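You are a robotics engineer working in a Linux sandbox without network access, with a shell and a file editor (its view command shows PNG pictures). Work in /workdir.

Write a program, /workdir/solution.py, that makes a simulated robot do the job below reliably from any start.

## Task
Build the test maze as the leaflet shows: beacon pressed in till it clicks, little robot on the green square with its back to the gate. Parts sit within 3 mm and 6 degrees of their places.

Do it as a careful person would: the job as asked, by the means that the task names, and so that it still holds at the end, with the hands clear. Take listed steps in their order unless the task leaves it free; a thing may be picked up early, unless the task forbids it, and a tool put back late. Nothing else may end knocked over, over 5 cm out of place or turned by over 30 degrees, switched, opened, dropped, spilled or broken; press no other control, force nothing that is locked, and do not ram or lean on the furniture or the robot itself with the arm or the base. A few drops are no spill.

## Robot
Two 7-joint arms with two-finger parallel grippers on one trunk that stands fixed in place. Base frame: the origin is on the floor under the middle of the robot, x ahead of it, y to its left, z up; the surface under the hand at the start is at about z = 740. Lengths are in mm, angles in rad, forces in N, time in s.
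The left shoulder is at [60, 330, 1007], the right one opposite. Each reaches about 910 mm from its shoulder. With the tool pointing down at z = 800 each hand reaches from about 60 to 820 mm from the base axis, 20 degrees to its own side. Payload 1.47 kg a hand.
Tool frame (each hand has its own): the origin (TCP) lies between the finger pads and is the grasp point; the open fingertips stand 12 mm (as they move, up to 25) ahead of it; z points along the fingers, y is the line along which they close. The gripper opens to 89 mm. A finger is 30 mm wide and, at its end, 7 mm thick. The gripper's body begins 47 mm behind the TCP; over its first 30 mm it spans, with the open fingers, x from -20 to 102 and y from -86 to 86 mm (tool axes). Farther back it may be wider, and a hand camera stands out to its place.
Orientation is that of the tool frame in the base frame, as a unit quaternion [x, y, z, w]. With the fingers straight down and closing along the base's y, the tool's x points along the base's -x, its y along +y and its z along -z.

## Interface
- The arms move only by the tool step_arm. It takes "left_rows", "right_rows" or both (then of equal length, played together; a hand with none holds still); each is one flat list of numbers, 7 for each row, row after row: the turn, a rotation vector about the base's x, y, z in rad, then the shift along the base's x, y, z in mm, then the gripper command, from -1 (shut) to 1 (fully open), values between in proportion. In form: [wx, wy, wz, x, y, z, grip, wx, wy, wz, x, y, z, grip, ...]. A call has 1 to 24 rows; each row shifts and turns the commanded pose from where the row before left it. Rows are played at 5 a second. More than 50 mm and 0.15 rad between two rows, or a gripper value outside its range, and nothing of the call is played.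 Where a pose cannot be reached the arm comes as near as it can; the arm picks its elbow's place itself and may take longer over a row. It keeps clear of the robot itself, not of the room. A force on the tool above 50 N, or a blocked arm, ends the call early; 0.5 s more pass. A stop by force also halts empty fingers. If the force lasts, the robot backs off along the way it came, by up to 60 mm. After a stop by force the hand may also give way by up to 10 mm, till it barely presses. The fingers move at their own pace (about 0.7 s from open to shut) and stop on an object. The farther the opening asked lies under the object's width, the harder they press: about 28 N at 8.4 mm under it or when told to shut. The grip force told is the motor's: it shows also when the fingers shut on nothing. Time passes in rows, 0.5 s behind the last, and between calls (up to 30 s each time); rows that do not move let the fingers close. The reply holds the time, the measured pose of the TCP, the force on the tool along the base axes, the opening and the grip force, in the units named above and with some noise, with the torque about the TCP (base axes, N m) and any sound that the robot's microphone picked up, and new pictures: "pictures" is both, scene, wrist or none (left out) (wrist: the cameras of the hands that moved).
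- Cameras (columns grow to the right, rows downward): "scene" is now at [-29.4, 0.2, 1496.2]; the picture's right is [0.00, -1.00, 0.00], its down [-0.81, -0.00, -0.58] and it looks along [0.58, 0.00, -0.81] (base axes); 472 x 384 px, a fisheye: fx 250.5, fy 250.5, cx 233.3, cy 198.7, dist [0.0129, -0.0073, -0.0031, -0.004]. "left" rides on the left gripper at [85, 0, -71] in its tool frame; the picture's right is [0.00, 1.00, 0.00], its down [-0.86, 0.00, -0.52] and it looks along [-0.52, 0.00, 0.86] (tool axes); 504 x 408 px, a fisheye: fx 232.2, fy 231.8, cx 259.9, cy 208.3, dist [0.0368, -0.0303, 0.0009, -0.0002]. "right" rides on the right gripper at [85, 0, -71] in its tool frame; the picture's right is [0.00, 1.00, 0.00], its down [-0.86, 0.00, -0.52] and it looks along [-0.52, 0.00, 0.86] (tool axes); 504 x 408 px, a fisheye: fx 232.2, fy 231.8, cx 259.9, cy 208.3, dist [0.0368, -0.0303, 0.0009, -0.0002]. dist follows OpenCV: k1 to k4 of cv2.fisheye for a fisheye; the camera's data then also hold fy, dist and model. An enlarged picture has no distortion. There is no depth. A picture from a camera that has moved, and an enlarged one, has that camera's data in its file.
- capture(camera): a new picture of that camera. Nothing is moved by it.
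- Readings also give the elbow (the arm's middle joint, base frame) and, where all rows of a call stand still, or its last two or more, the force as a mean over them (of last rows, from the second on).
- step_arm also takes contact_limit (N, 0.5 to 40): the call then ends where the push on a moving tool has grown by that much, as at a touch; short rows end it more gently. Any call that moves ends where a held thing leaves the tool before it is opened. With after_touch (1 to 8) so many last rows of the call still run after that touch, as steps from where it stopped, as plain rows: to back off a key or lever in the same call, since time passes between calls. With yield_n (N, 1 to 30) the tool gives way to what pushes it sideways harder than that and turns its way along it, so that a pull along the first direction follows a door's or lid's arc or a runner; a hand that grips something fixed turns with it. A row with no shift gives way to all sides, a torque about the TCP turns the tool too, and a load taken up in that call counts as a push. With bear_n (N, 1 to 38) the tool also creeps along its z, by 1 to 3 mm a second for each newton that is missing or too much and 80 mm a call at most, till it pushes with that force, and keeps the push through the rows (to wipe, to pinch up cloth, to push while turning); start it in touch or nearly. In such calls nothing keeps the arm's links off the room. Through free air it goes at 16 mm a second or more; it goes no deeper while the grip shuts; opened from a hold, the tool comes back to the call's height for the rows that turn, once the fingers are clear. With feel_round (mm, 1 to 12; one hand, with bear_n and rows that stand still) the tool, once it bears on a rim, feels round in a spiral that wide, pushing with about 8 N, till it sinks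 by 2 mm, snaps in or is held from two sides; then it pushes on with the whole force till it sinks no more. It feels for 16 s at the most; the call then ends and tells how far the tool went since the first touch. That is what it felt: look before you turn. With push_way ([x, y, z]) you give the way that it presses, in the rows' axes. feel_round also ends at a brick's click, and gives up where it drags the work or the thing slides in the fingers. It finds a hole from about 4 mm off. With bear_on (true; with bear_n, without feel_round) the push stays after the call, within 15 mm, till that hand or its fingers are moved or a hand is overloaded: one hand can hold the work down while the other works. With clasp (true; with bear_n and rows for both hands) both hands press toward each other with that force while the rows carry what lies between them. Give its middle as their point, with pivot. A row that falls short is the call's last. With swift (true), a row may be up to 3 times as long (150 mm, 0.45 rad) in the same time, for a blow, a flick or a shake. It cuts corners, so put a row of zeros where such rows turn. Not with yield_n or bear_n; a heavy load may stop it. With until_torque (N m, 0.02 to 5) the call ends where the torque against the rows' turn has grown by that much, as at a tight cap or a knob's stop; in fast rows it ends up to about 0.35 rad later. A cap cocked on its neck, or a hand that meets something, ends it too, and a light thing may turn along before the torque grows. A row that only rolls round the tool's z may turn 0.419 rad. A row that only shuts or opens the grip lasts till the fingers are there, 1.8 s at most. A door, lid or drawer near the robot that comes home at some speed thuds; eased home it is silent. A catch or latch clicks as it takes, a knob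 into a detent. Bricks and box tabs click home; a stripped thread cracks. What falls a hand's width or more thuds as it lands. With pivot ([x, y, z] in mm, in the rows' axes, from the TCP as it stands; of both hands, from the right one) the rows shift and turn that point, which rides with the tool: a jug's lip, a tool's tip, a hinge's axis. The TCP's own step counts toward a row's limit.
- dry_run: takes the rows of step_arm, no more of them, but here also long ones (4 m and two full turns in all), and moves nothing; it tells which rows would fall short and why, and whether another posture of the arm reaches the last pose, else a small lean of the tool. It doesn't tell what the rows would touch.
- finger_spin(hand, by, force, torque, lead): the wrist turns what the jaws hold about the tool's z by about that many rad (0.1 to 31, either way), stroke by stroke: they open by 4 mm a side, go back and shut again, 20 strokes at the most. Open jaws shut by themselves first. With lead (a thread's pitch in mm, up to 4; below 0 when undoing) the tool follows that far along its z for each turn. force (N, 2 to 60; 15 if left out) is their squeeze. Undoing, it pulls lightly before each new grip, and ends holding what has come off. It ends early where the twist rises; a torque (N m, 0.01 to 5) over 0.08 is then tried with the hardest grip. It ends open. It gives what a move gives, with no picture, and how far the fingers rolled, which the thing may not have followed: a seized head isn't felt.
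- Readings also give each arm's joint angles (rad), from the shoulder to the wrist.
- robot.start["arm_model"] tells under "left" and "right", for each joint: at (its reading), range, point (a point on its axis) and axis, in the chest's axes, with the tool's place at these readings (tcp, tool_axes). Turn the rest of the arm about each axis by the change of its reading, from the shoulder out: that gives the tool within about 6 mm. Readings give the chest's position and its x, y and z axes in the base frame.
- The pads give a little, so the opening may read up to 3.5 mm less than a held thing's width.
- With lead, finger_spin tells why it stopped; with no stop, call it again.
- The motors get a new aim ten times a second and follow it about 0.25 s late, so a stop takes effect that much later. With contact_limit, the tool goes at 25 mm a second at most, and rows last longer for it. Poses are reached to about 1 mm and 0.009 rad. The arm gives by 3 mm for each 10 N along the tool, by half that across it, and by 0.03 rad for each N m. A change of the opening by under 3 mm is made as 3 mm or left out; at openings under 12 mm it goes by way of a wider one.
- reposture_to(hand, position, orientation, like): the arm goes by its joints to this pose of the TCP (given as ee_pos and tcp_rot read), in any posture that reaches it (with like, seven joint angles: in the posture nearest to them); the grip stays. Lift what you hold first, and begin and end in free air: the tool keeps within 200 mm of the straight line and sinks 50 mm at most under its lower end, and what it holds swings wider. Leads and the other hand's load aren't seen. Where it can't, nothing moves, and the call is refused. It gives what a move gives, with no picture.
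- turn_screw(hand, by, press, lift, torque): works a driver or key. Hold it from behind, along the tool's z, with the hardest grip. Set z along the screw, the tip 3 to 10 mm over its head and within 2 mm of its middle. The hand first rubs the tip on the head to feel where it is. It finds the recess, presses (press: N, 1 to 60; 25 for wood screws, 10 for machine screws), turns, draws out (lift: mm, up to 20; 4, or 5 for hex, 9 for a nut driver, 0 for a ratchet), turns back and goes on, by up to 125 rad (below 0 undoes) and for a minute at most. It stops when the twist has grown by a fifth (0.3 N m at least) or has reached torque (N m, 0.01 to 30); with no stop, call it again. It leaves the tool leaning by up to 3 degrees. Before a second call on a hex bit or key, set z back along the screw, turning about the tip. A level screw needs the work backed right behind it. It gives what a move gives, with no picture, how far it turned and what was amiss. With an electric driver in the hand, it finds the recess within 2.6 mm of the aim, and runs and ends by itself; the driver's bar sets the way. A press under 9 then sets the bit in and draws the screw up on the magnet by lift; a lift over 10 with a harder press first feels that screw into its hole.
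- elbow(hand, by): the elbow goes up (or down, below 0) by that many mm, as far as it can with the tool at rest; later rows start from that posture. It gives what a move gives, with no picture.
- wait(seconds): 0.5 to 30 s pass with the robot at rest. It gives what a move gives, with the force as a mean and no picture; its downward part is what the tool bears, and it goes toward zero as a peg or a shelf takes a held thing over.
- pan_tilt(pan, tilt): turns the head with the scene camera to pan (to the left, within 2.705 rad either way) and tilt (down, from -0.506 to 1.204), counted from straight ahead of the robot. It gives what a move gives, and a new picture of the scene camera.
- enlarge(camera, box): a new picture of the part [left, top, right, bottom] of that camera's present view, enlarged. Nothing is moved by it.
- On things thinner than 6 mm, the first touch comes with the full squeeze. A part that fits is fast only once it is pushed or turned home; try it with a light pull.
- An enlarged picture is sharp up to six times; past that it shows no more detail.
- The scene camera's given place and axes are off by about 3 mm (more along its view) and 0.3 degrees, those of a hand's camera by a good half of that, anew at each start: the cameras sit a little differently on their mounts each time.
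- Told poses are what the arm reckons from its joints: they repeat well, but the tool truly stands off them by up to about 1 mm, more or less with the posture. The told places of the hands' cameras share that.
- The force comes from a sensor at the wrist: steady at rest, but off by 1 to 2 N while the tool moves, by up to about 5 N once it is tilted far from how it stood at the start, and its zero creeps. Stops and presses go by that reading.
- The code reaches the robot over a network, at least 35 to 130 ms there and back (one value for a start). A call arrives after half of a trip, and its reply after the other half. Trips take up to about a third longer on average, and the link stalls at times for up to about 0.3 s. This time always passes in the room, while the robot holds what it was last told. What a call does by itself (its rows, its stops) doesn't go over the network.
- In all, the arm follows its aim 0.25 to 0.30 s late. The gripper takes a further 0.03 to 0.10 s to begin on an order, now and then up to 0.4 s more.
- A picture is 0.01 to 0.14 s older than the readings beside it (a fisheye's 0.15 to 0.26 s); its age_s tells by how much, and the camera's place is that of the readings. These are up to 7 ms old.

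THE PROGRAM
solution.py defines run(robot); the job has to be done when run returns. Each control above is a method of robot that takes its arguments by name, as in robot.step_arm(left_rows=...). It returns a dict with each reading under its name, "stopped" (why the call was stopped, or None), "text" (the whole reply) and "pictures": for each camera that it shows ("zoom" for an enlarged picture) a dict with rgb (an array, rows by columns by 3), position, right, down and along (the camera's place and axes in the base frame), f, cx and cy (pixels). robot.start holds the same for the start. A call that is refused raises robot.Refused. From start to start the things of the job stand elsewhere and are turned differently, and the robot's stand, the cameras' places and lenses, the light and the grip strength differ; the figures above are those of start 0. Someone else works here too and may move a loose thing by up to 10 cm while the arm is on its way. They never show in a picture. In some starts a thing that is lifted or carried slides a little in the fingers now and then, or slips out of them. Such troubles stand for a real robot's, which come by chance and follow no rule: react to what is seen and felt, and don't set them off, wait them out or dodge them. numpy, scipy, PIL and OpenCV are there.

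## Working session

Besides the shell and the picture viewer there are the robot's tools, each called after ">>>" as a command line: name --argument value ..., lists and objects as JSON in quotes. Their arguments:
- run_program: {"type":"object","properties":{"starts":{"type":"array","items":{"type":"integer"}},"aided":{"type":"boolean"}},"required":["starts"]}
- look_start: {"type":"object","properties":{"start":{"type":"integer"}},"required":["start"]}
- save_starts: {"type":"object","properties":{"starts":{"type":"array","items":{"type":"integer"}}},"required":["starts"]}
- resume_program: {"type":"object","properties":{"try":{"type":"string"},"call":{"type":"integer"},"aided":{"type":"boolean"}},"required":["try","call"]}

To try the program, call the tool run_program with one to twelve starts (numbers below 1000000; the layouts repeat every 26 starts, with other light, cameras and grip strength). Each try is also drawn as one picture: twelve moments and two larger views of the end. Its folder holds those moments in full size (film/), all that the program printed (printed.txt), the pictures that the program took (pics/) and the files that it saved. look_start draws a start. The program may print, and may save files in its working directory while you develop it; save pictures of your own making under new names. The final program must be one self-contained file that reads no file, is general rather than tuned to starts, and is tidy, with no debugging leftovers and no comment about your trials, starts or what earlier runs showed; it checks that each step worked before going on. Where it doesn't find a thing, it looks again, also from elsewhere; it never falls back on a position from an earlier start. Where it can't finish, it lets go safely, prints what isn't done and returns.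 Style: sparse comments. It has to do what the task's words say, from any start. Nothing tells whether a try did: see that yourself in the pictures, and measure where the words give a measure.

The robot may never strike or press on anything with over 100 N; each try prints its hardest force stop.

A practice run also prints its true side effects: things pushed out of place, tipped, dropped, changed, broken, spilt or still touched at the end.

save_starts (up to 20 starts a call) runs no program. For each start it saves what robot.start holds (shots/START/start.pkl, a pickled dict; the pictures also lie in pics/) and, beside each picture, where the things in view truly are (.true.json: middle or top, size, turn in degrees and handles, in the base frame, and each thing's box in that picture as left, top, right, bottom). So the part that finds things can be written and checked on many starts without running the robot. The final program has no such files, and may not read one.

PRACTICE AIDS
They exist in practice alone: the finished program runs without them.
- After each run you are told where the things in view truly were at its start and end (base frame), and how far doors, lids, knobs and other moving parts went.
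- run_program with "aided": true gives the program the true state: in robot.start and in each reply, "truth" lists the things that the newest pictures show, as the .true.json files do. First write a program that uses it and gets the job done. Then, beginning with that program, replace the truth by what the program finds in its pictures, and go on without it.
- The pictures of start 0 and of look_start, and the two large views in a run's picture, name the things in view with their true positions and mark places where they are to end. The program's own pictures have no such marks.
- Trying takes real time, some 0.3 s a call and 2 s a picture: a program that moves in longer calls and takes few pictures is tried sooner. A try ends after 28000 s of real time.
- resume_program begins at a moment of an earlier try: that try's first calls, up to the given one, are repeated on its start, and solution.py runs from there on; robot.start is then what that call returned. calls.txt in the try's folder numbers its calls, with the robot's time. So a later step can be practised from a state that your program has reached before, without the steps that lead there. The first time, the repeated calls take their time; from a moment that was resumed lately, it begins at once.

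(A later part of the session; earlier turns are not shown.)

```bash
cd /workdir; cat src/60_plan.py
```

```text
# ---------------------------------------------------------------- choosing grasps and places

# Where the pads can take a part: a frame whose y is the closing line, the width, the half sizes, a cost,
# and the angle by which the part swings round as the fingers shut.
Face = collections.namedtuple('Face', 'frame width halves cost swing', defaults=(0, 0))
WALL_FACES = [Face(frame((0, 0, 18)), 10, (33, 18)), Face(frame((0, 0, 18)) @ turn(X, 90), 36, (33, 5), 0.3),
              Face(frame((0, 0, 19)) @ turn(Z, 90), 74, (2, 16), 0.8)]
WALL_FACES += [Face(frame((0, 0, 18)), 10, (8, 18), abs(a) / 10, a) for a in (-50, -35, -20, 20, 35, 50)]
FACES = {
    'post': [Face(frame((0, 0, 18)) @ turn(Z, a), 16, (8, 18)) for a in (0, 90)]
    + [Face(frame((0, 0, 13)) @ turn(X, 90), 46, (3.5, 3.5), 1.5)],
    'wall': WALL_FACES,
    'gate': WALL_FACES,
    'beacon': [Face(frame((0, 0, 23.5)) @ turn(Z, a), 24, (1, 23)) for a in range(0, 180, 30)]
    + [Face(frame((0, 0, 26.2)) @ turn(X, 90), 72, (2, 2), 3)],
    'robot': [Face(frame((-6.7, 0, 37)), 24, (14, 14)), Face(frame((-6.7, 0, 31)) @ turn(Z, 90), 30, (11, 20), 0.2)],
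}
LYING = {'post': [turn(Y, 90)], 'wall': [turn(X, 90), turn(X, -90)], 'gate': [turn(X, 90), turn(X, -90)],
         'beacon': [turn(Y, 90)], 'robot': []}
STANDING = {kind: [np.eye(4)] * (kind != 'beacon') for kind in PARTS}
TRUNK = Thing('trunk', np.eye(4), plain_shape(((-200, 110), span(200), (0, 1560)), PLAIN, 500))
# The table stands in a corner: the room's walls, with a margin, from the board's middle.
CORNER = [(span(1500), (720, 1000), span(1500)), ((400, 700), span(1500), span(1500))]
GOOD_MOVE, EXTRA_MOVE, CLEAR_HEIGHT = 7.0, 3.0, 105.0
# How far each finger may stand off a part, what that costs, and the least room that it must leave.
OPEN_GAPS = ((8, 0, 1), (5, 0.4, 1), (3, 1.5, 1))
WIDE_GAPS = ((36, 0, 1),)
RELEASE_GAPS = ((5, 0, 1), (3, 0.3, 1), (1.3, 0.8, 0))


class Batch:
    """Arrays of equal length that are filtered together."""

    def __init__(self, **arrays):
        self.__dict__.update(arrays)

    def __getitem__(self, index):
        return Batch(**{name: array[index] for name, array in vars(self).items()})

    def __len__(self):
        return len(self.cost)

    def feasible(self):
        return self[np.isfinite(self.cost)]

    def thinned(self, count):
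        """A sample that favours the cheap ones."""
        return self[np.argsort(self.cost - 3 * np.log(RNG.random(len(self))) * RNG.random(len(self)))[:count]]

    def best_of(self, groups):
        order = np.argsort(self.cost)
        return self[order[np.sort(np.unique(groups[order], return_index=True)[1])]]

    @staticmethod
    def joined(batches):
        return Batch(**{name: np.concatenate([getattr(b, name) for b in batches]) for name in vars(batches[0])})


def unless(fine, cost):
    return np.where(fine, cost, np.inf)


def way_up(tools):
    """The steepest direction in the plane of the pads."""
    return unit(Z - tools[..., 2:3, 1] * tools[..., :3, 1])


def face_grasps(kind, pose, index):
    """Tool poses that take a part by one pair of faces, with a cost for how weakly they hold it."""
    local, width, halves, penalty, _ = FACES[kind][index]
    face = pose @ local
    grid = combinations(*(np.linspace(-h, h, max(2, round(h / 1.3) + 1)) for h in halves))
    heights = (2, 3.5, 5.5, 8, 11, 14, 18, 22, 26, 30, 35, 40, 46)
    batches = []
    for sign, tilt in itertools.product((1, -1), range(-50, 76, 5)):
        up = way_up(face)
        across = np.cross(up, sign * face[:3, 1])
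        R = np.array([across, sign * face[:3, 1], -up]).T @ spin(1, np.radians(tilt))
        points = grid @ face[:3, [0, 2]].T
        low = ((apply(pose, SHAPES[kind].corners) - face[:3, 3]) @ up).min() + 15 * abs(R[:, 0] @ up)
        reach = np.ceil((abs(points @ across).max() + 8) / 4) * 4
        tips = combinations(np.arange(-reach, reach + 1, 4), heights) @ [across, up] + low * up
        x, z = ((points @ R[:, k]) - (tips @ R[:, k])[:, None] for k in (0, 2))
        depth = np.minimum(15 - abs(x), np.minimum(-z, 34 + z))
        keep = depth.max(1) > 3.5
        tips, depth = tips[keep], depth[keep]
        shares = (depth > 0) / (depth > 0).sum(1, keepdims=True)
        middles = shares @ points
        spread = np.sqrt(np.maximum(shares @ (points ** 2).sum(1) - (middles ** 2).sum(1), 0))
        cost = (penalty + 1.5 * ramp(depth.max(1), 13, 3) ** 2 + 2 * ramp(spread, 9, 2) ** 2 + 0.04 * norm(middles)
                + 0.5 * (tilt / 60) ** 2 + 3 * face[2, 1] ** 2)
        tools, family = frame(face[:3, 3] + tips - fingertip(width) * R[:, 2], R), 1000 * index + 200 * sign + tilt
        batches.append(Batch(tool=tools, cost=cost, width=np.full(len(cost), width), family=np.full(len(cost), family)))
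    return Batch.joined(batches)


class Trouble(Exception):
    """A step didn't work; the job goes on from what can be seen."""


class Move:
    """One hand takes a part with a grasp (the tool's pose in the part's frame) and sets it down at a target."""

    def __init__(self, kind, hand, pick, target, cost):
        self.kind, self.hand, self.target, self.cost, self.goal = kind, hand, target, cost, None
        self.grasp, self.width, self.swing = pick.grasp, pick.width, pick.swing

    def tool_at(self, pose):
        return pose @ turn(Z, self.swing) @ self.grasp


class Planner:
    def __init__(self, arms, scene, parked):
        self.arms, self.scene = arms, scene
        self.bounds, self.taken = {}, []
        room = Thing('room', frame(scene.board.pose[:3, 3]), plain_shape(CORNER[0], PLAIN, 1000, CORNER))
        for hand, other in zip(HANDS, HANDS[::-1]):
            centres, radii = arms[other].spheres(parked[other])
            extents = [[span(0.8 * r, c) for c in centre] for centre, r in zip(centres, radii)]
            extents.append([span(h, c) for c, h in zip(arms[other].tool(parked[other])[:3, 3] + 70 * Z, (95, 105, 95))])
            self.bounds[hand] = [TRUNK, room, Thing('arm', np.eye(4), plain_shape(extents[0], PLAIN, 100, extents))]

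    def arm_clearance(self, hand, joints, others):
        centres, radii = self.arms[hand].spheres(joints)
        gaps = np.minimum(distance(centres, others + self.bounds[hand]), centres[..., 2] - self.scene.table)
        return (gaps - radii).min(-1)

    def reach(self, hand, tools, others, lift=CLEAR_HEIGHT):
        """A posture for each tool pose from which the hand can rise, and its cost."""
        if not len(tools):
            return np.zeros((0, 7)), np.zeros(0)
        joints, cost = self.arms[hand].postures(tools)
        gaps = self.arm_clearance(hand, joints, others)
        cost = unless(gaps > 5, 0.6 * cost + 2 * ramp(gaps, 35, 5) ** 2)
        fine = np.isfinite(cost)
        if lift and fine.any():
            lifted = shifted(tools[fine], lift * way_up(tools[fine]))
            raised, reached = self.arms[hand].follow(joints[fine], lifted, 3)
            cost[fine] += unless(reached & (self.arm_clearance(hand, raised, []) > 5), 0)
        return joints, cost

    def table_cost(self, tools, width):
        boxes, halves = hand_boxes(width)
        gaps = bottoms(tools[:, None] @ boxes, halves) - self.scene.table
        pads, body = gaps[:, :4].min(1), gaps[:, 4:].min(1)
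        return unless((pads > 1) & (body > 3), 0.3 * ramp(pads, 5, 1) + 2 * ramp(body, 12, 3) ** 2)

    def room(self, tools, width, others, gaps):
        """For each tool pose the best gap to leave beside the part, and the cost of the room there and above."""
        best, cost, todo = np.zeros(len(tools)), np.full(len(tools), np.inf), np.arange(len(tools))
        for gap, penalty, least in gaps:
            todo = todo[cost[todo] > penalty]
            boxes, halves = hand_boxes(width, gap)
            free = clearance(tools[todo, None] @ boxes, halves, others, 8.0, 110 * way_up(tools[todo]))
            trial = unless(free > least, penalty + 5 * ramp(free, 8, 0) ** 2)
            better = trial < cost[todo]
            best[todo[better]], cost[todo[better]] = gap, trial[better]
            todo = todo[free > gaps[-1][0] - gap - 1]
        return best, cost

    def picks(self, part, others, askew=False):
        """The grasps that can take a part where it is, with their costs; square ones if there are any."""
        kind, batches = part.kind, []
        askew_too = askew and abs(part.pose[2, 2]) > 0.95
        usable = [(i, face) for i, face in enumerate(FACES[kind])
                  if abs((part.pose @ face.frame)[2, 1]) < 0.75 and (askew_too or not face.swing)]
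        for index, face in usable:
            pose, width = part.pose @ turn(Z, face.swing), face.width
            batch = face_grasps(kind, pose, index)
            batch.cost += self.table_cost(batch.tool, width)
            batch = batch.feasible().thinned(8000 // len(usable))
            palm = boxes_of((span(16), span(width / 2), (-60, fingertip(width) - 42)))
            boxes, halves = map(np.concatenate, zip(hand_boxes(width + 3), palm))
            body = Thing(kind, nearest_twin(kind, pose, pose @ face.frame))
            can_swing = not face.swing or part_clearance(kind, shifted(pose, 4 * Z)[None], others)[0] > 2
            batch = batch[(clearance(batch.tool[:, None] @ boxes, halves, [body], 2.0) > 1) & can_swing]
            batch.cost += self.room(batch.tool, width, others, WIDE_GAPS if face.swing else OPEN_GAPS)[1]
            batch.grasp, batch.swing = inverse(pose) @ batch.tool, np.full(len(batch), face.swing)
            batches.append(batch.feasible())
        picks = Batch.joined(batches)
        picks.cost += 2.5 * ramp(-picks.tool[:, 2, 0], 0.2, 0.75)
        for missed in part.misses:
            picks.cost += 3 * (norm(difference(picks.tool, missed)[1]) < 0.4) if len(picks) else 0
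        picks.cost += 4 * (part_clearance(part.kind, shifted(part.pose, 6 * Z)[None], others, sweep=80 * Z) < -2.5)
        cells = np.c_[picks.family, np.round(picks.tool[:, :3, 3] / 25)]
        _, leaders, cell = np.unique(cells, axis=0, return_index=True, return_inverse=True)
        picks.ease = np.stack([self.reach(hand, picks.tool[leaders], others)[1][cell.ravel()] for hand in HANDS], 1)
        picks = picks[np.isfinite(picks.ease).any(1)]
        return picks if len(picks) or askew else self.picks(part, others, True)

    def moves(self, kind, picks, targets, others, final=False, held=False):
        """The best move to each target that has one, cheapest first."""
        i, t = np.nonzero(targets[:, 2, :3] @ picks.grasp[:, :3, 2].T < -0.22)[::-1]
        pairs = Batch(pick=i, target=t, cost=picks.cost[i] + picks.ease[i].min(1)).thinned(60000)
        tools, widths = targets[pairs.target] @ picks.grasp[pairs.pick], picks.width[pairs.pick]
        pairs.cost += 0.5 * (np.arccos(-tools[:, 2, 2].clip(-1, 1)) / 1.05) ** 2 + 3 * tools[:, 2, 1] ** 2
        if final:
            pairs.cost += unless(widths < 31, 2 * ramp(tools[:, 2, 0], 0.3, 0.9))
        for width in np.unique(widths):
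            pairs.cost[widths == width] += self.table_cost(tools[widths == width], width)
        pairs = pairs.feasible().thinned(5000)
        tools, widths = targets[pairs.target] @ picks.grasp[pairs.pick], picks.width[pairs.pick]
        for width in np.unique(widths):
            pairs.cost[widths == width] += self.room(tools[widths == width], width, others, RELEASE_GAPS)[1]
        pairs = pairs.feasible()
        pairs = pairs.best_of(picks.family[pairs.pick] * len(targets) + pairs.target)[:1200]
        options = []
        for k in range(len(HANDS)):
            option = pairs[np.isfinite(picks.ease[pairs.pick, k])]
            if not held:
                option.cost += self.reach(HANDS[k], picks.tool[option.pick], others)[1] - picks.ease[option.pick].min(1)
            option.cost += self.reach(HANDS[k], targets[option.target] @ picks.grasp[option.pick], others)[1]
            option.hand = np.full(len(option), k)
            options.append(option.feasible())
        best = Batch.joined(options)
        best = best.best_of(best.target)
        return [Move(kind, HANDS[k], picks[i], targets[t], cost)
                for k, i, t, cost in zip(best.hand, best.pick, best.target, best.cost)]

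    def spots(self, kind, rests, others):
        """Resting poses in open places on the table."""
        grid = combinations(np.arange(350, 720, 25), np.arange(-450, 451, 25), [self.scene.table + 8])
        free = distance(grid, others)
        cost = unless(free > 48, 3 * ramp(free, 120, 48) ** 2 + norm((grid[:, :2] - (420, 0)) * (1, 0.6)) / 200)
        for spot in self.taken:
            cost[norm(grid - spot) < 90] = np.inf
        chosen = []
        while np.isfinite(cost).any() and len(chosen) < 6:
            chosen.append(grid[cost.argmin()])
            cost[norm(grid - chosen[-1]) < 130] = np.inf
        poses = [frame(spot) @ turn(Z, yaw) @ rest @ frame(-SHAPES[kind].middle)
                 for spot in chosen for rest in rests for yaw in np.arange(0, 360, 30) + RNG.uniform(0, 30)]
        poses = [shifted(pose, (self.scene.table - lowest(kind, pose)) * Z) for pose in poses]
        return np.array(poses).reshape(-1, 4, 4)

    def set_asides(self, kind, picks, others, rests):
        return self.moves(kind, picks, self.spots(kind, rests, others), others)

    def unloading(self, load, pose, others):
        """A move that sets a held part down in the open: at rest if it can, else as it hangs."""
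        picks = Batch(grasp=load.grasp[None], width=np.array([load.width]), family=np.zeros(1, int), cost=np.zeros(1),
                      swing=np.zeros(1), ease=unless(np.array([HANDS]) == load.hand, 0))
        for rests in (STANDING[load.kind] + LYING[load.kind], [frame(R=pose[:3, :3])]):
            for move in self.moves(load.kind, picks, self.spots(load.kind, rests, others), others, held=True):
                return move
        raise Trouble(f'there is no place for the {load.kind}')

    def route(self, part, place, others, stops=2):
        """The cheapest series of moves found that brings a part to its place, and its cost."""
        kind, picks = part.kind, self.picks(part, others)
        targets = twins(kind, place)[::15 if kind == 'beacon' else 1]
        best = self.moves(kind, picks, targets, others, final=True)[:1]
        cost = best[0].cost if best else np.inf
        for rests, further in ((STANDING, 0), (LYING, 0), (LYING, 1))[:3 if stops > 1 else stops]:
            if cost < GOOD_MOVE or (further and cost < 3 * GOOD_MOVE):
                break
            found = 0
            for move in self.set_asides(kind, picks, others, rests[kind])[:12]:
                if move.cost + EXTRA_MOVE + 1 > cost or found > 1:
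                    break
                rest, rest_cost = self.route(Thing(kind, move.target), place, others, further)
                found += bool(rest)
                if move.cost + EXTRA_MOVE + rest_cost < cost:
                    best, cost = [move] + rest, move.cost + EXTRA_MOVE + rest_cost
        return best, cost

    def clear_level(self, loaded):
        """The height to keep above: a load goes just over the tallest part, an empty hand where it sees well."""
        tops = [apply(thing.pose, thing.shape.corners)[:, 2].max() for thing in self.scene.parts + [self.scene.board]]
        return max(max(tops) + 20, self.scene.table + CLEAR_HEIGHT * (not loaded))

    def hover(self, hand, tool, width, load=None):
        """The posture above a tool pose, with the hand and its load clear of all that is low."""
        boxes, halves = hand_boxes(width)
        low = bottoms(tool @ boxes, halves).min()
        if load:
            low = min(low, lowest(load.kind, tool @ inverse(load.grasp)))
        up, arm = way_up(tool), self.arms[hand]
        above = shifted(tool, up * max(20, self.clear_level(load) - low) / up[2])
        joints, cost = arm.postures(np.array([tool, above]))
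        followed, fine = arm.follow(joints[:1], above[None])
        if not np.isfinite(cost[0]) or not (fine[0] or np.isfinite(cost[1])):
            raise Trouble('a pose is out of reach')
        return followed[0] if fine[0] else joints[1]

    def tracks(self, hand, start, end, final, body, others):
        """Low, short series of tool poses from one posture toward another, from which `final` can be reached."""
        arm, shares = self.arms[hand], np.linspace(0, 1, 24)[:, None]
        curved = arm.tool(start + shares * (end - start))
        shift, twist = difference(curved[-1], curved[0])
        line, turning = curved[0, :3, 3] + shares * shift, rotation(shares * twist) @ curved[0, :3, :3]
        obstacles = others + self.bounds[hand]
        for tools in (frame(line, turning), frame(line, curved[:, :3, :3]), curved):
            low = bottoms(tools[:, None] @ body[0], body[1]).min(1)
            tools[:, 2, 3] += np.linspace(low[0], low[-1], len(low)) - low
            joints, fine = [start], clearance(tools[:, None] @ body[0], body[1], obstacles).min() > 6
            for tool in [*tools[1:], final] if fine else []:
                (posture,), (reached,) = arm.follow(joints[-1][None], tool[None], 3)
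                joints.append(posture)
                fine &= reached
            if fine and self.arm_clearance(hand, np.array(joints), others).min() > 3:
                yield tools

    def passable(self, hand, starts, ends, body, others):
        """The room round the arm and a body in the tool's frame along straight joint motions; the tool's track."""
        shares = np.linspace(0, 1, 25)[:, None]
        joints = starts[:, None] * (1 - shares) + ends[:, None] * shares
        tools = self.arms[hand].tool(joints)
        boxes = tools.reshape(-1, 1, 4, 4) @ body[0]
        gaps = np.minimum(clearance(boxes, body[1], others + self.bounds[hand], 20.0),
                          bottoms(boxes, body[1]).min(1) - self.scene.table - 60).reshape(len(starts), -1)
        gaps = np.minimum(gaps, self.arm_clearance(hand, joints, others))
        return gaps, tools[..., :3, 3]

    def path(self, hand, start, end, body, others, direct=True):
        """Postures to pass through on the way from one to another."""
        arm = self.arms[hand]
        vias = (start + end) / 2 + RNG.standard_normal((400, 7)) * RNG.uniform(0.05, 0.7, (400, 1))
        vias = vias[np.argsort(norm(vias - start) + norm(vias - end))]
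        vias = np.vstack([(start + end) / 2, vias[arm.margin(vias) > 0.2]])[0 if direct else 1:]
        for some in np.split(vias, [1, 20, 80, 200]):
            legs = [self.passable(hand, np.tile(q, (len(some), 1)), some, body, others) for q in (start, end)]
            fine = np.ones(len(some), bool)
            for gaps, points in legs:
                fine &= (gaps >= np.minimum(18, gaps[:, :1] - 1 + 0.1 * norm(points - points[:, :1]))).all(1)
            if fine.any():
                via = some[fine.argmax()]
                stops = [start, end] if np.allclose(via, (start + end) / 2) else [start, via, end]
                return [q for a, b in zip(stops, stops[1:]) for q in self.pieces(arm, a, b)]
        raise Trouble('the arm has no free way')

    def pieces(self, arm, start, end):
        """A joint motion cut up so that the tool keeps near a straight line in each piece."""
        shares = np.linspace(0, 1, 13)[:, None]
        points = arm.tool(start + shares * (end - start))[:, :3, 3]
        off = points - (points[0] + shares * (points[-1] - points[0]))
        if norm(off).max() < 130 and points[:, 2].min() > points[[0, -1], 2].min() - 30:
            return [end]
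        return self.pieces(arm, start, (start + end) / 2) + self.pieces(arm, (start + end) / 2, end)
```

```bash
cd /workdir; cat dev/debug.py dev/wrap.py; grep -n -B14 -A3 "no free way" runs/041_start141/debug.txt | cut -c1-230 | head -120
```

```text
np.set_printoptions(precision=2, suppress=True, linewidth=200)
KEPT = []
MOST_SETBACKS = 8
import builtins
def log(*a):
    with open('debug.txt', 'a') as f: builtins.print(*a, file=f)
def print(*a):
    import sys, traceback
    e = sys.exc_info()[1]
    if e is not None and not isinstance(e, Trouble): log('EXC', traceback.format_exc()); a = ('EXC',) + a
    log('!!', *a); builtins.print(*a)
_look = Rig.look
def _tagged(self, camera, points):
    view = _look(self, camera, points)
    view.tag = (CALLS[0], camera, self.gains[camera].copy(), self.tool(camera) if camera in HANDS else None, self.width(camera) if camera in HANDS else None)
    return view
Rig.look = _tagged
CALLS = [0]
def keep(name, views, scene=None, extra=(), before=(), world=None, draw=True, **more):
    things = (scene.things() if scene else []) + list(extra)
    flat = lambda ts: [(t.kind, t.pose, t.goal) for t in ts]
    KEPT.append(dict(name=name, views=[(getattr(v, 'tag', None), v.pose, v.focal, v.centre) for v in views], extra=flat(extra), before=flat(before),
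                     world=flat((world or scene).things()) if (world or scene) else None, call=CALLS[0], **more))
    if not draw: return
    for j, view in enumerate(views):
        im = np.clip(view.image ** 0.7 * 255, 0, 255).astype(np.uint8)[:, :, ::-1].copy()
        for t in things:
            e = t.shape.edges[outline(t.shape.edges, apply(inverse(t.pose), view.eye[None]))[0]]
            e = e[in_sight(t.shape, t.pose, e[:, :3], view, [o for o in things if o is not t])]
            for u, v in view.project(apply(t.pose, e[:, :3])):
                cv2.circle(im, (int(round(u * 8)), int(round(v * 8))), 6, (0, 255, 0), -1, cv2.LINE_AA, 3)
        cv2.imwrite('k%03d_%s%s.jpg' % (len(KEPT), name, j or ''), im)
    log('   [k%03d %s c%d]' % (len(KEPT), name, CALLS[0]))


_run = run
def run(robot):
    import pickle, time
    calls = []
    class Logged:
        start = robot.start
        Refused = robot.Refused
        def __getattr__(self, name):
            def f(**kw):
                CALLS[0] = len(calls)
                try:
                    r = getattr(robot, name)(**kw)
                except robot.Refused as e:
                    calls.append((name, kw, str(e))); raise
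                calls.append((name, kw, slim(r)))
                for line in r['text'].split('\n'):
                    if name != 'enlarge' and 'every row' not in line and not line.startswith(('clock', 'left', 'right', 'chest', 'head')) and 'as was asked' not in line:
                        log('      >>', line[:150])
                return r
            return f
    def slim(r):
        r = dict(r)
        r['pictures'] = {c: {k: v for k, v in p.items() if k != 'rgb'} for c, p in (r.get('pictures') or {}).items()}
        return r
    calls.append(('start', {}, slim(robot.start)))
    t = time.time(); c = time.process_time()
    try:
        _run(Logged())
    except Exception:
        import traceback; log(traceback.format_exc()); print(traceback.format_exc()[-350:])
    finally:
        pickle.dump(calls, open('log.pkl', 'wb'))
        pickle.dump(KEPT, open('kept.pkl', 'wb'))
        print('real %.0f cpu %.0f calls %d clock %.0f' % (time.time() - t, time.process_time() - c, len(calls), [l[2] for l in calls if isinstance(l[2], dict) and 'clock' in l[2]][-1]['clock']))
130- aim [ -0.37  -0.33 -51.99] [ 0.22 -0.06  0.1 ]
131-  descend False [-0.34  0.11 -0.35]
132-  fits [(0.1, 0.88), (0.3, 0.8), (1.1, 0.8), (2.3, 0.81), (0.3, 0.81), (1.2, 0.79)]
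133-  load [ 0.02 -0.07  0.  ] [0.08 0.03 0.04] 0.88
134-   [k044 load c165]
135-  board [-0.19 -0.3  -0.71] [-0.1  -0.02 -0.05] 0.80 0.80
136-   [k045 aim c165]
137- aim [-0.26 -0.23 -0.57] [-0.07  0.07 -0.03]
138- seat 9 [0.58 0.01 0.53] [-0.4  0.1  0.8]
139-  release 5.0 26.5
140-  board [-0.09  0.18  0.45] [0.08 0.05 0.  ] 0.78 0.78
141-   [k046 placed c172]
142- placed post [ 0.08 -0.31  0.98] 1.0 0.1 0.99 0.99 all 0.86 rival 0.59
143-MOVE post at [443, 81, 762] 0 [('right', 16, 0, 0.5)] 246.8
144:!! The arm has no free way.
145-  board [ 0.04  0.66 -0.71] [ 0.01 -0.05 -0.01] 0.73 0.73
146- placed post [ 0.31 -0.3   0.28] 0.5 0.3 0.70 0.70 all 0.74 rival 0.44
147- placed post [ 0.14 -0.21  0.02] 0.2 0.2 0.81 0.80 all 0.73 rival 0.44
148- placed post [ 0.07 -0.5   0.41] 0.6 0.6 0.60 0.60 all 0.72 rival 0.54
149- placed post [-0.12 -0.09  0.44] 0.5 0.6 0.64 0.64 all 0.70 rival 0.46
150- placed post [-0.29 -0.58  0.45] 0.8 0.1 0.76 0.76 all 0.75 rival 0.42
151-   [k047 review c181]
152-MOVE post at [443, 81, 762] 0 [('right', 16, 0, 1.2)] 259.1
153:!! The arm has no free way.
154-  board [ 0.24  0.13 -0.23] [ 0.06 -0.04 -0.04] 0.81 0.81
155- placed post [ 0.28 -0.23  0.25] 0.4 0.3 0.76 0.75 all 0.76 rival 0.48
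156- placed post [-0.   -0.27  0.29] 0.4 0.2 0.84 0.84 all 0.76 rival 0.46
--
482-  grip 36.0 [-0.5  0.   0.5]
483-  by joints
484-   [k161 inspect c527]
485-  fits [(0.5, 0.5), (6.9, 0.64), (6.9, 0.65), (6.4, 0.65), (7.4, 0.62), (5.9, 0.68)]
486-  load [-2.04 -0.08  2.03] [-0.01  4.28 -0.02] 0.68
487-   [k162 load c528]
488-  descend False [-0.2   0.3  -0.72]
489-  fits [(0.3, 0.64), (1.3, 0.53), (0.6, 0.55), (1.7, 0.56), (0.5, 0.55), (7.3, 0.53)]
490-  load [-0.02 -0.17 -0.02] [-0.09  0.05  0.07] 0.64
491-   [k163 load c531]
492-  descend True [-0.1   0.4   5.69]
493-  release 5.0 45.9
494-   [k165 inspect c538]
495-MOVE gate at [375, 150, 743] 90 [('left', 74, 0, 5.6), ('left', 10, 0, 4.9)] 867.5
496:!! The arm has no free way.
497:!! The arm has no free way.
498-  board [-0.91  0.01 -0.38] [ 0.15 -0.03  0.09] 0.71 0.70
499- placed post [0.35 0.03 0.44] 0.5 0.5 0.72 0.72 all 0.74 rival 0.42
500- placed post [ 0.05 -0.01  0.46] 0.5 1.0 0.75 0.75 all 0.71 rival 0.39
```

```bash
cd /workdir; cat src/40_arm.py src/50_rig.py; cat dev/lib.py
```

```text
# ---------------------------------------------------------------- the arm and the hand

UPPER, FORE, WRIST = np.array([52.5, 0, 293]), np.array([-77.5, 0, 342.5]), np.array([-76, 0, 246.8])
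FULL_OPEN = 89.0


def spin(axis, angles):
    c, s = np.cos(angles), np.sin(angles)
    R = np.zeros(np.shape(angles) + (3, 3))
    i, j = (axis + 1) % 3, (axis + 2) % 3
    R[..., axis, axis], R[..., i, i], R[..., j, j], R[..., j, i], R[..., i, j] = 1, c, c, s, -s
    return R


class Arm:
    """Kinematics of one arm. The left arm's roll joints count the other way round."""

    def __init__(self, hand, start):
        model = start['arm_model'][hand]
        self.side = 1 if hand == 'left' else -1
        self.signs = np.array([-self.side, 1] * 3 + [-self.side])
        self.shoulder = np.array(model['point'][0]) + start['chest position']
        self.low, self.high = np.array(model['range']).T

    def chain(self, joints):
        """The tool's pose, and each joint's axis and a point on it."""
        q = joints * self.signs
        R, p = np.eye(3), np.broadcast_to(self.shoulder, q.shape[:-1] + (3,))
        axes, points = [], []
        for i, link in enumerate((None, None, UPPER, FORE, None, WRIST, None)):
            axis = 1 if i % 2 else 2
            R = R @ spin(axis, q[..., i])
            axes.append(R[..., axis] * self.signs[i])
            points.append(p)
            if link is not None:
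                p = p + R @ link
        return frame(p, R @ spin(2, np.pi)), np.stack(axes, -2), np.stack(points, -2)

    def tool(self, joints):
        return self.chain(joints)[0]

    def margin(self, joints):
        """How far a posture is from the joints' limits, from stretched and from folded."""
        limits = np.minimum(joints - self.low, self.high - joints).min(-1)
        return np.minimum(limits, np.minimum(joints[..., 3] - 0.42, 2.95 - joints[..., 3]))

    def postures(self, tools):
        """The best posture for each tool pose and its cost, which is infinite out of reach."""
        q7 = np.linspace(-2.85, 2.85, 77)
        R6 = tools[:, None, :3, :3] @ spin(2, -np.pi - q7)
        reach = tools[:, None, :3, 3] - R6 @ WRIST - self.shoulder
        length, pivot = norm(reach), R6[..., 1]
        cosine = (length ** 2 - UPPER @ UPPER - FORE @ FORE) / (2 * norm(UPPER) * norm(FORE))
        q4 = np.arccos(np.clip(cosine, -1, 1)) + np.arctan2(UPPER[0], UPPER[2]) - np.arctan2(FORE[0], FORE[2])
        local = spin(1, -q4) @ UPPER + FORE
        flat = reach - (reach * pivot).sum(-1, keepdims=True) * pivot
        share = local[..., 2] / norm(flat)
        possible = (abs(cosine) < 1) & (abs(share) < 1)
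        rest = np.sqrt(np.maximum(1 - share ** 2, 0))
        options, costs = [], []
        for swing in (-1, 1):
            forearm = unit(flat) * share[..., None] + swing * rest[..., None] * np.cross(pivot, unit(flat))
            across = unit((reach - local[..., 2:] * forearm) * np.sign(local[..., :1]))
            R4 = np.stack([across, np.cross(forearm, across), forearm], -1)
            R3, wrist = R4 @ spin(1, -q4), np.swapaxes(R4, -1, -2) @ R6
            q5 = np.arctan2(-wrist[..., 0, 1], wrist[..., 1, 1])
            q6 = np.arctan2(-wrist[..., 2, 0], wrist[..., 2, 2])
            elbow = R3 @ UPPER
            for flip in (-1, 1):
                q = np.stack([np.arctan2(flip * R3[..., 1, 2], flip * R3[..., 0, 2]),
                              flip * np.arccos(np.clip(R3[..., 2, 2], -1, 1)),
                              np.arctan2(flip * R3[..., 2, 1], -flip * R3[..., 2, 0]),
                              q4, q5, q6, np.broadcast_to(q7, q4.shape)], -1) * self.signs
                margin = self.margin(q)
                cost = (0.12 * q[..., 0] ** 2 + 0.25 * q[..., 2] ** 2 + 0.12 * q[..., 4] ** 2 + 0.03 * q[..., 6] ** 2
                        + 3 * ramp(margin, 0.55, 0.15) ** 2 + 0.8 * ramp(q6, 0.35, -0.3)
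                        + 2 * ramp(elbow[..., 2], 150, -100))
                options.append(q)
                costs.append(np.where(possible & (margin > 0.15) & (elbow[..., 2] > -50), cost, np.inf))
        options, costs = np.concatenate(options, 1), np.concatenate(costs, 1)
        best, rows = costs.argmin(1), np.arange(len(tools))
        return options[rows, best], costs[rows, best]

    def follow(self, joints, tools, steps=8):
        """Where the joints go when the tool moves straight to other poses; and whether it gets there."""
        start = self.tool(joints)
        shift, spin_by = difference(tools, start)
        fine = np.ones(len(joints), bool)
        for share in np.r_[np.arange(1, steps + 1) / steps, 1, 1]:
            aim = frame(start[:, :3, 3] + share * shift, rotation(share * spin_by) @ start[:, :3, :3])
            tool, axes, points = self.chain(joints)
            J = np.concatenate([np.cross(axes, tool[:, None, :3, 3] - points) / 300, axes], -1)
            offset, twist = difference(aim, tool)
            error = np.concatenate([offset / 300, twist], -1)[..., None]
            change = (J @ np.linalg.solve(np.swapaxes(J, 1, 2) @ J + 1e-4 * np.eye(6), error))[..., 0]
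            joints = joints + np.clip(change, -0.3, 0.3)
            fine &= self.margin(joints) > 0.1
        return joints, fine & (norm(difference(tools, self.tool(joints))[0]) < 0.5)

    def spheres(self, joints):
        """Centres and radii of spheres that cover the arm from the elbow to the flange."""
        tool, axes, points = self.chain(joints)
        elbow, wrist = points[..., 3, :], points[..., 4, :]
        flange = [tool[..., :3, 3] - back * tool[..., :3, 2] for back in (185, 225, 260)]
        centres = [elbow + share * (wrist - elbow) for share in (0, 0.25, 0.5, 0.75, 1)] + flange
        centres += [(wrist + flange[-1]) / 2, elbow + 65 * axes[..., 3, :]]
        return np.stack(centres, -2), np.array([75, 90, 80, 75, 70, 48, 50, 52, 60, 70])


def fingertip(width):
    """How far the fingertips stand ahead of the grasp point."""
    return np.sqrt(55 ** 2 - (width / 2 - 9) ** 2) - 30.04


PAD_LENGTH, PAD_HALF = 38.0, 15.5
HAND_BODY = [(span(23), span(52), (-85, -46)), (span(32), span(52), (-125, -85)), (span(38), span(48), (-170, -125)),
             ((-58, -33), span(18), (-126, -84)), ((72, 103), span(23), (-102, -60)), ((30, 80), span(16), (-130, -84))]


def hand_boxes(width, gap=0.0):
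    """Boxes that cover the hand while each finger goes from a width out by a gap; the first two are the pads."""
    near, far = width / 2, min(width / 2 + gap, FULL_OPEN / 2)
    front, back = fingertip(2 * near), fingertip(2 * far)
    finger = [(span(PAD_HALF), (near, far + 7), (back - PAD_LENGTH, front)),
              (span(9), (near + 7, far + 13.5), (back - 42, front - 7.5)),
              (span(15.5), (near + 2, far + 20), (back - 58, front - 38)),
              (span(7.5), (near + 12, far + 33), (back - 75, front - 50)),
              (span(7.5), (near + 25, max(far + 42, 62)), (back - 100, front - 64))]
    return boxes_of(*[(x, np.multiply(ys, s), z) for x, ys, z in finger for s in (-1, 1)], *HAND_BODY)


class Hand:
    """The parts of the hand that hide things from its camera."""
    kind = 'hand'

    def __init__(self, pose, width):
        self.pose, self.shape = pose, self
        self.boxes, self.halves = (part[:11] for part in hand_boxes(width))
        self.middle = pose[:3, 3]

    @property
    def solids(self):
        extents = self.boxes[:, :3, 3, None] + self.halves[..., None] * (-1, 1)
        return [block(*extent, PLAIN) for extent in extents]


# ---------------------------------------------------------------- the robot

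def camera_pose(picture):
    axes = np.array([picture['right'], picture['down'], picture['along']], float).T
    return frame(picture['position'], Rotation.from_matrix(axes).as_matrix())


def finger_outline(width):
    """The edges of the open fingers that the hand's camera sees against the background."""
    tip, half = fingertip(width), width / 2 + 0.45
    extents = [(span(15), (s * half, s * (half + 7.3)), (tip - PAD_LENGTH, tip)) for s in (-1, 1)]
    shape = Shape([block(*extent, DARK) for extent in extents], extents, spacing=1.0)
    x, y, z = shape.edges[:, 0], abs(shape.edges[:, 1]) - half, shape.edges[:, 2] - tip
    inner = (y < 0.1) & (((x < -14.9) & (abs(z + 18) < 15)) | ((z > -0.1) & (abs(x) < 11)))
    shape.edges = shape.edges[inner | ((y > 7.2) & (x > 14.9) & (abs(z + 8) < 5))]
    return shape


class Rig:
    """The robot's latest readings, its cameras and its plain motions."""

    def __init__(self, robot):
        self.robot, self.now = robot, dict(robot.start)
        self.arms = {hand: Arm(hand, robot.start) for hand in HANDS}
        self.lenses = dict(robot.start['pictures'])
        self.mounts = {hand: inverse(self.tool(hand)) @ camera_pose(self.lenses[hand]) for hand in HANDS}
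        self.gains = {camera: np.ones(3, np.float32) for camera in self.lenses}
        self.openings = {hand: self.width(hand) for hand in HANDS}
        self.aims = {hand: self.tool(hand) for hand in HANDS}
        self.clicked = False

    def call(self, control, **arguments):
        reply = getattr(self.robot, control)(**arguments)
        self.now.update(reply)
        # The beacon's catch snaps as it takes and pops as it lets go.
        for sound in re.findall('snap|click|pop', str(reply.get('heard'))):
            self.clicked = sound != 'pop'
        return reply

    def tool(self, hand):
        return frame(self.now[hand + '_ee_pos'], Rotation.from_quat(self.now[hand + '_tcp_rot']).as_matrix())

    def joints(self, hand):
        return np.array(self.now[hand + '_joint angles'], float)

    def width(self, hand):
        return float(self.now[hand + '_width'])

    def force(self, hand):
        return np.array(self.now[hand + '_wrist_force'], float)

    def aim_head(self, pan, tilt):
        self.lenses['scene'] = self.call('pan_tilt', pan=pan, tilt=tilt)['pictures']['scene']

    def camera(self, name):
        return self.tool(name) @ self.mounts[name] if name in HANDS else camera_pose(self.lenses[name])

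    def look(self, camera, points):
        """An enlarged picture that holds as many of the points as the camera can see."""
        lens = self.lenses[camera]
        rays = unit(apply(inverse(self.camera(camera)), points))
        middle = unit(rays.mean(0))
        aside = rays - np.outer(rays @ middle, middle)
        rays = middle + unit(aside) * np.tan(np.minimum(np.arccos((rays @ middle).clip(-1, 1)), 0.7))[:, None]
        p = np.clip(rays[:, :2] / np.maximum(rays[:, 2:], 0.01), (-1.8, -1.1), (1.8, 1.1))
        angle = np.arctan(norm(p))
        uv = unit(p) * (angle * np.polyval([*lens['dist'][::-1], 1], angle ** 2) * lens['f'])[:, None]
        uv += (lens['cx'], lens['cy'])
        size = np.array(lens['rgb'].shape[1::-1])
        low = np.clip(uv.min(0) - 3, 0, size - 40)
        high = np.clip(uv.max(0) + 3, low + 40, size)
        picture = self.call('enlarge', camera=camera, box=[int(v) for v in (*low, *high)])['pictures']['zoom']
        view = View(picture['rgb'] * (self.gains[camera] / np.float32(255)),
                    self.camera(camera), picture['f'], (picture['cx'], picture['cy']))
        view.hand = [Hand(self.tool(camera), self.width(camera))] if camera in HANDS else []
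        return view

    def calibrate(self, hand):
        """Finds where a hand's camera truly sits, from the open fingers. Says whether they showed well."""
        tool, shape = self.tool(hand), finger_outline(self.width(hand))
        views = [self.look(hand, apply(tool, s.points + 5 * unit(s.points - s.points.mean(0)))) for s in shape.solids]
        for view in views:
            view.image, view.hand = np.sqrt(view.image), []
        matcher = Matcher(views, tool[:3, 3], 200, 0.5).choose(shape, 200, tool)
        camera = self.camera(hand)
        tries = np.array([matcher.climb(shape, tool, (2, 2, 4, 0, 0, 0), 7, 400, camera[:3, :3]) for _ in range(3)])
        seen, share = refine(shape, tries[matcher.rate(tries)[0].argmax()], views, [], tool,
                             (2, 2, 4, 0.17, 0.17, 0.17), camera[:3, :3], camera[:3, 3], reach=1.0)
        if share > 0.75:
            self.mounts[hand] = inverse(seen) @ camera
        return share > 0.75

    def rows(self, hand, moves):
        grip = np.clip(2 * self.openings[hand] / FULL_OPEN - 1, -1, 1)
        return {hand + '_rows': np.c_[moves, np.full(len(moves), grip)].ravel().tolist()}

    def play(self, hand, moves, **options):
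        """Plays rows of turn and shift, and keeps track of the commanded pose. Gives why it was stopped, if it was."""
        # Rows count in tenths of a millimetre.
        moves = np.c_[moves[:, :3], np.diff(np.cumsum(moves[:, 3:], 0).round(1), axis=0, prepend=0)]
        for some in np.split(moves, range(24, len(moves), 24)):
            stopped = self.call('step_arm', **self.rows(hand, some), **options)['stopped']
            aim, tool = self.aims[hand], self.tool(hand)
            for move in some:
                aim = nudged(aim, np.roll(move, 3), aim[:3, 3])
            lost = stopped or 'bear_n' in options or apart(aim, tool) > (45 if 'contact_limit' in options else 4)
            self.aims[hand] = tool if lost else aim
            if lost:
                return stopped
        return None

    def rest(self, hand, rows=1, **options):
        return self.play(hand, np.zeros((rows, 6)), **options)

    def glide(self, hand, *poses, pace=40.0, **options):
        """Moves straight from pose to pose, by at most `pace` mm a row, with a short rest at each."""
        moves, turn_pace = [], np.clip(pace / 150, 0.04, 0.12)
        for start, end in zip((self.aims[hand], *poses), poses):
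            move = np.hstack(difference(end, start)[::-1])
            count = int(max(1, np.ceil(norm(move[3:]) / pace), np.ceil(norm(move[:3]) / turn_pace)))
            moves += [move / count] * count + [np.zeros(6)]
        return self.play(hand, np.array(moves), **options)

    def shift(self, hand, vector, **options):
        return self.glide(hand, shifted(self.aims[hand], vector), **options)

    def ease(self, hand):
        """Takes off what push is left after a touch."""
        if apart(self.aims[hand], self.tool(hand)) > 1.5:
            self.glide(hand, self.tool(hand), pace=4)

    def feel_for_hole(self, hand):
        """Presses down and feels round for a hole, then gives way to the push that is left."""
        free = self.force(hand)
        self.rest(hand, 2, bear_n=12, feel_round=4, push_way=[0, 0, -1])
        for _ in range(6):
            push = self.force(hand) - free
            if norm(push) < 2:
                break
            self.shift(hand, 0.45 * push, pace=3)
            log('  give way', push)
        self.aims[hand] = self.tool(hand)

    def can_trace(self, hand, poses):
        moves = np.hstack(difference(poses[1:], poses[:-1])[::-1])
        return 'every row is in reach' in self.robot.dry_run(**self.rows(hand, moves))['text']

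    def trace(self, hand, poses, pace):
        """Moves a hand through poses, easing in and out."""
        poses = np.vstack([self.aims[hand][None], poses[1:]])
        shifts, twists = difference(poses[1:], poses[:-1])
        marks = np.r_[0, np.cumsum(np.maximum(norm(shifts) / pace, norm(twists) / 0.11) + 1e-6)]
        paces = np.r_[0.3, 0.7, np.ones(int(marks[-1])), 0.7, 0.3]
        places = np.interp(np.r_[0, np.cumsum(paces)] / paces.sum() * marks[-1], marks, np.arange(len(marks)))
        legs = np.minimum(places.astype(int), len(shifts) - 1)
        shares = (places - legs)[:, None]
        poses = frame(poses[legs, :3, 3] + shares * shifts[legs], rotation(shares * twists[legs]) @ poses[legs, :3, :3])
        poses = np.vstack([poses, poses[-1:]])
        return self.play(hand, np.hstack(difference(poses[1:], poses[:-1])[::-1]))

    def grip(self, hand, opening):
        self.openings[hand] = min(opening, FULL_OPEN)
        self.rest(hand, 3)

    def open(self, hand):
        if self.width(hand) < FULL_OPEN - 1.5:
            self.grip(hand, FULL_OPEN)

    def reposture(self, hand, joints):
        pose = self.arms[hand].tool(joints)
        stopped = self.call('reposture_to', hand=hand, position=pose[:3, 3].tolist(), like=joints.tolist(),
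                            orientation=Rotation.from_matrix(pose[:3, :3]).as_quat().tolist())['stopped']
        self.aims[hand] = self.tool(hand) if stopped else pose
        return stopped
import glob,sys,json,pickle,time,os
sys.path.insert(0,'/workdir/dev')
exec(''.join(open(f).read() for f in sorted(glob.glob('/workdir/src/*.py'))))
from mont import mont
np.set_printoptions(precision=2,suppress=True,linewidth=170)
def loadpic(f):
    d=json.load(open(f[:-4]+'.json'))
    d={k:(np.array(v) if isinstance(v,list) else v) for k,v in d.items()}
    d['rgb']=cv2.imread(f)[:,:,::-1].copy()
    return d
def asview(p,gain=(1.12,1,0.95)):
    R=Rotation.from_matrix(np.array([p['right'],p['down'],p['along']]).T).as_matrix()
    return View((p['rgb']/255*np.array(gain)).astype(np.float32),frame(p['position'],R),p['f'],(p['cx'],p['cy']))
def draw(view,things,k=1,gamma=0.8,others=(),col=(0,255,0)):
    im=np.clip(view.image**gamma*255,0,255).astype(np.uint8)[:,:,::-1]
    im=cv2.resize(im,None,fx=k,fy=k,interpolation=cv2.INTER_CUBIC if k>1 else cv2.INTER_AREA).copy()
    for t in things:
        e=t.shape.edges[outline(t.shape.edges,apply(inverse(t.pose),view.eye[None]))[0]]
        e=e[in_sight(t.shape,t.pose,e[:,:3],view,others)]
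        for u,v in (view.project(apply(t.pose,e[:,:3]))+0.5)*k-0.5:
            cv2.circle(im,(int(round(u*8)),int(round(v*8))),8 if k>=1.5 else 4,col,-1,cv2.LINE_AA,3)
    return im
def truthpose(t):
    kind={'maze post':'post','maze wall':'wall','green gate':'gate','little robot':'robot'}.get(t['name'],t['name'])
    return kind,np.array(t['centre']),t['yaw'],t['tilt']
class Replay:
    """Plays a logged run back; raises StopIteration-like error at divergence."""
    class Refused(Exception): pass
    class Diverged(BaseException): pass
    def __init__(s,d,strict=True):
        s.d=d; s.log=pickle.load(open(d+'/log.pkl','rb')); s.i=0; s.strict=strict
        nums=sorted({int(os.path.basename(f).split('_')[0]) for f in glob.glob(d+'/pics/*.png')})
        s.num=dict(zip([i for i,l in enumerate(s.log) if isinstance(l[2],dict) and l[2]['pictures']],nums))
        s.start=s.reply(0)
    def reply(s,i):
        r=s.log[i][2]
        if isinstance(r,str): raise s.Refused(r)
        r=dict(r); r['pictures']={c:dict(p,rgb=cv2.imread(f'{s.d}/pics/{s.num[i]:03d}_{c}.png')[:,:,::-1].copy()) for c,p in r['pictures'].items()}
        return r
    def __getattr__(s,name):
        def f(**kw):
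            s.i+=1
            if s.i>=len(s.log) or s.log[s.i][0]!=name: raise s.Diverged(f'call {s.i}: {name}')
            return s.reply(s.i)
        return f
def truth_of(layout):
    out={}
    for f in glob.glob(f'/workdir/shots/{layout}/pics/*.true.json'):
        d=json.load(open(f)); d=d if isinstance(d,list) else d.get('things',d)
        for t in d: out[(t['name'],tuple(t['centre']))]=t
    return list(out.values())
def survey_views(d):
    R=Replay(d); rig=Rig(R); out={'scene':[],'left':[],'right':[]}; done=set()
    while R.i+1<len(R.log):
        name,kw,_=R.log[R.i+1]
        if name=='enlarge':
            cam=kw['camera']
            if cam in HANDS and cam not in done: rig.calibrate(cam); done.add(cam); continue
            out[cam].append(rig.look(cam,np.zeros((1,3))))
        elif name=='pan_tilt': rig.aim_head(0,0)
        else: rig.call(name,**kw)
    s=int(d.split('start')[1])%26
    ph=[t for t in truth_of(s) if 'holder' in t['name']][0]; c=ph['centre']
    B=frame((c[0]+15,c[1]-300,755) if ph['name']=='post holder' else (c[0],c[1]+300,755))
    return out,B,s
SURVEYS=['/workdir/runs/010_start0']+sorted(glob.glob('/workdir/runs/011_*'))
def stored(s):
    L,B=pickle.load(open(f'/workdir/dev/sv{s}.pkl','rb')); ms=[]
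    for im,pose,f,c,valid,hands in L:
        m=View(im.astype(np.float32),pose,f,c,valid.astype(np.float32)); m.hand=[Hand(h,88.8) for h in hands]; ms.append(m)
    return ms,B
PAL=np.array([(200,200,200),(0,0,255),(0,200,0),(0,255,255),(0,128,255),(255,80,0),(30,70,120)],np.float32)
def classes(v):
    e=np.maximum(v.evidence()[...,:DARK],0); return np.clip(e@PAL,0,255).astype(np.uint8)
class Kept:
    def __init__(s,d):
        s.d=d if d.startswith('/') else glob.glob('/workdir/runs/'+d+'*')[0]; s.items=pickle.load(open(s.d+'/kept.pkl','rb')); s.R=Replay(s.d)
    def view(s,k,j=0):
        tag,pose,f,c=s.items[k-1]['views'][j]; call,cam,gain,tool,width=tag
        v=View(s.R.reply(call)['pictures']['zoom']['rgb']*(gain/np.float32(255)),pose,f,c)
        v.hand=[Hand(tool,width)] if tool is not None else []; v.tool=tool; v.width=width
        return v
    def things(s,k,key='world'):
        out=[]
        for kind,pose,goal in s.items[k-1][key] or []:
            t=Thing(kind,pose); t.goal=goal; t.quality=.7; out.append(t)
        return out
    def scene(s,k):
        th=s.things(k); sc=Scene(th[0]); sc.fixtures=[t for t in th if t.kind not in PARTS]; sc.parts=[t for t in th if t.kind in PARTS]
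        return sc
def bgr(v,g=0.8): return np.clip(v.image**g*255,0,255).astype(np.uint8)[:,:,::-1].copy()
def log(*a): pass
def keep(*a,**k): pass
def replay_survey(d):
    """The five survey mosaics of a run, with the job."""
    global keep
    got=[]
    def keep(name,views,*a,**k): got.append(views)
    job=Job(Replay('/workdir/runs/'+d)); job.survey(job.find_board()); return job,got[0]
```

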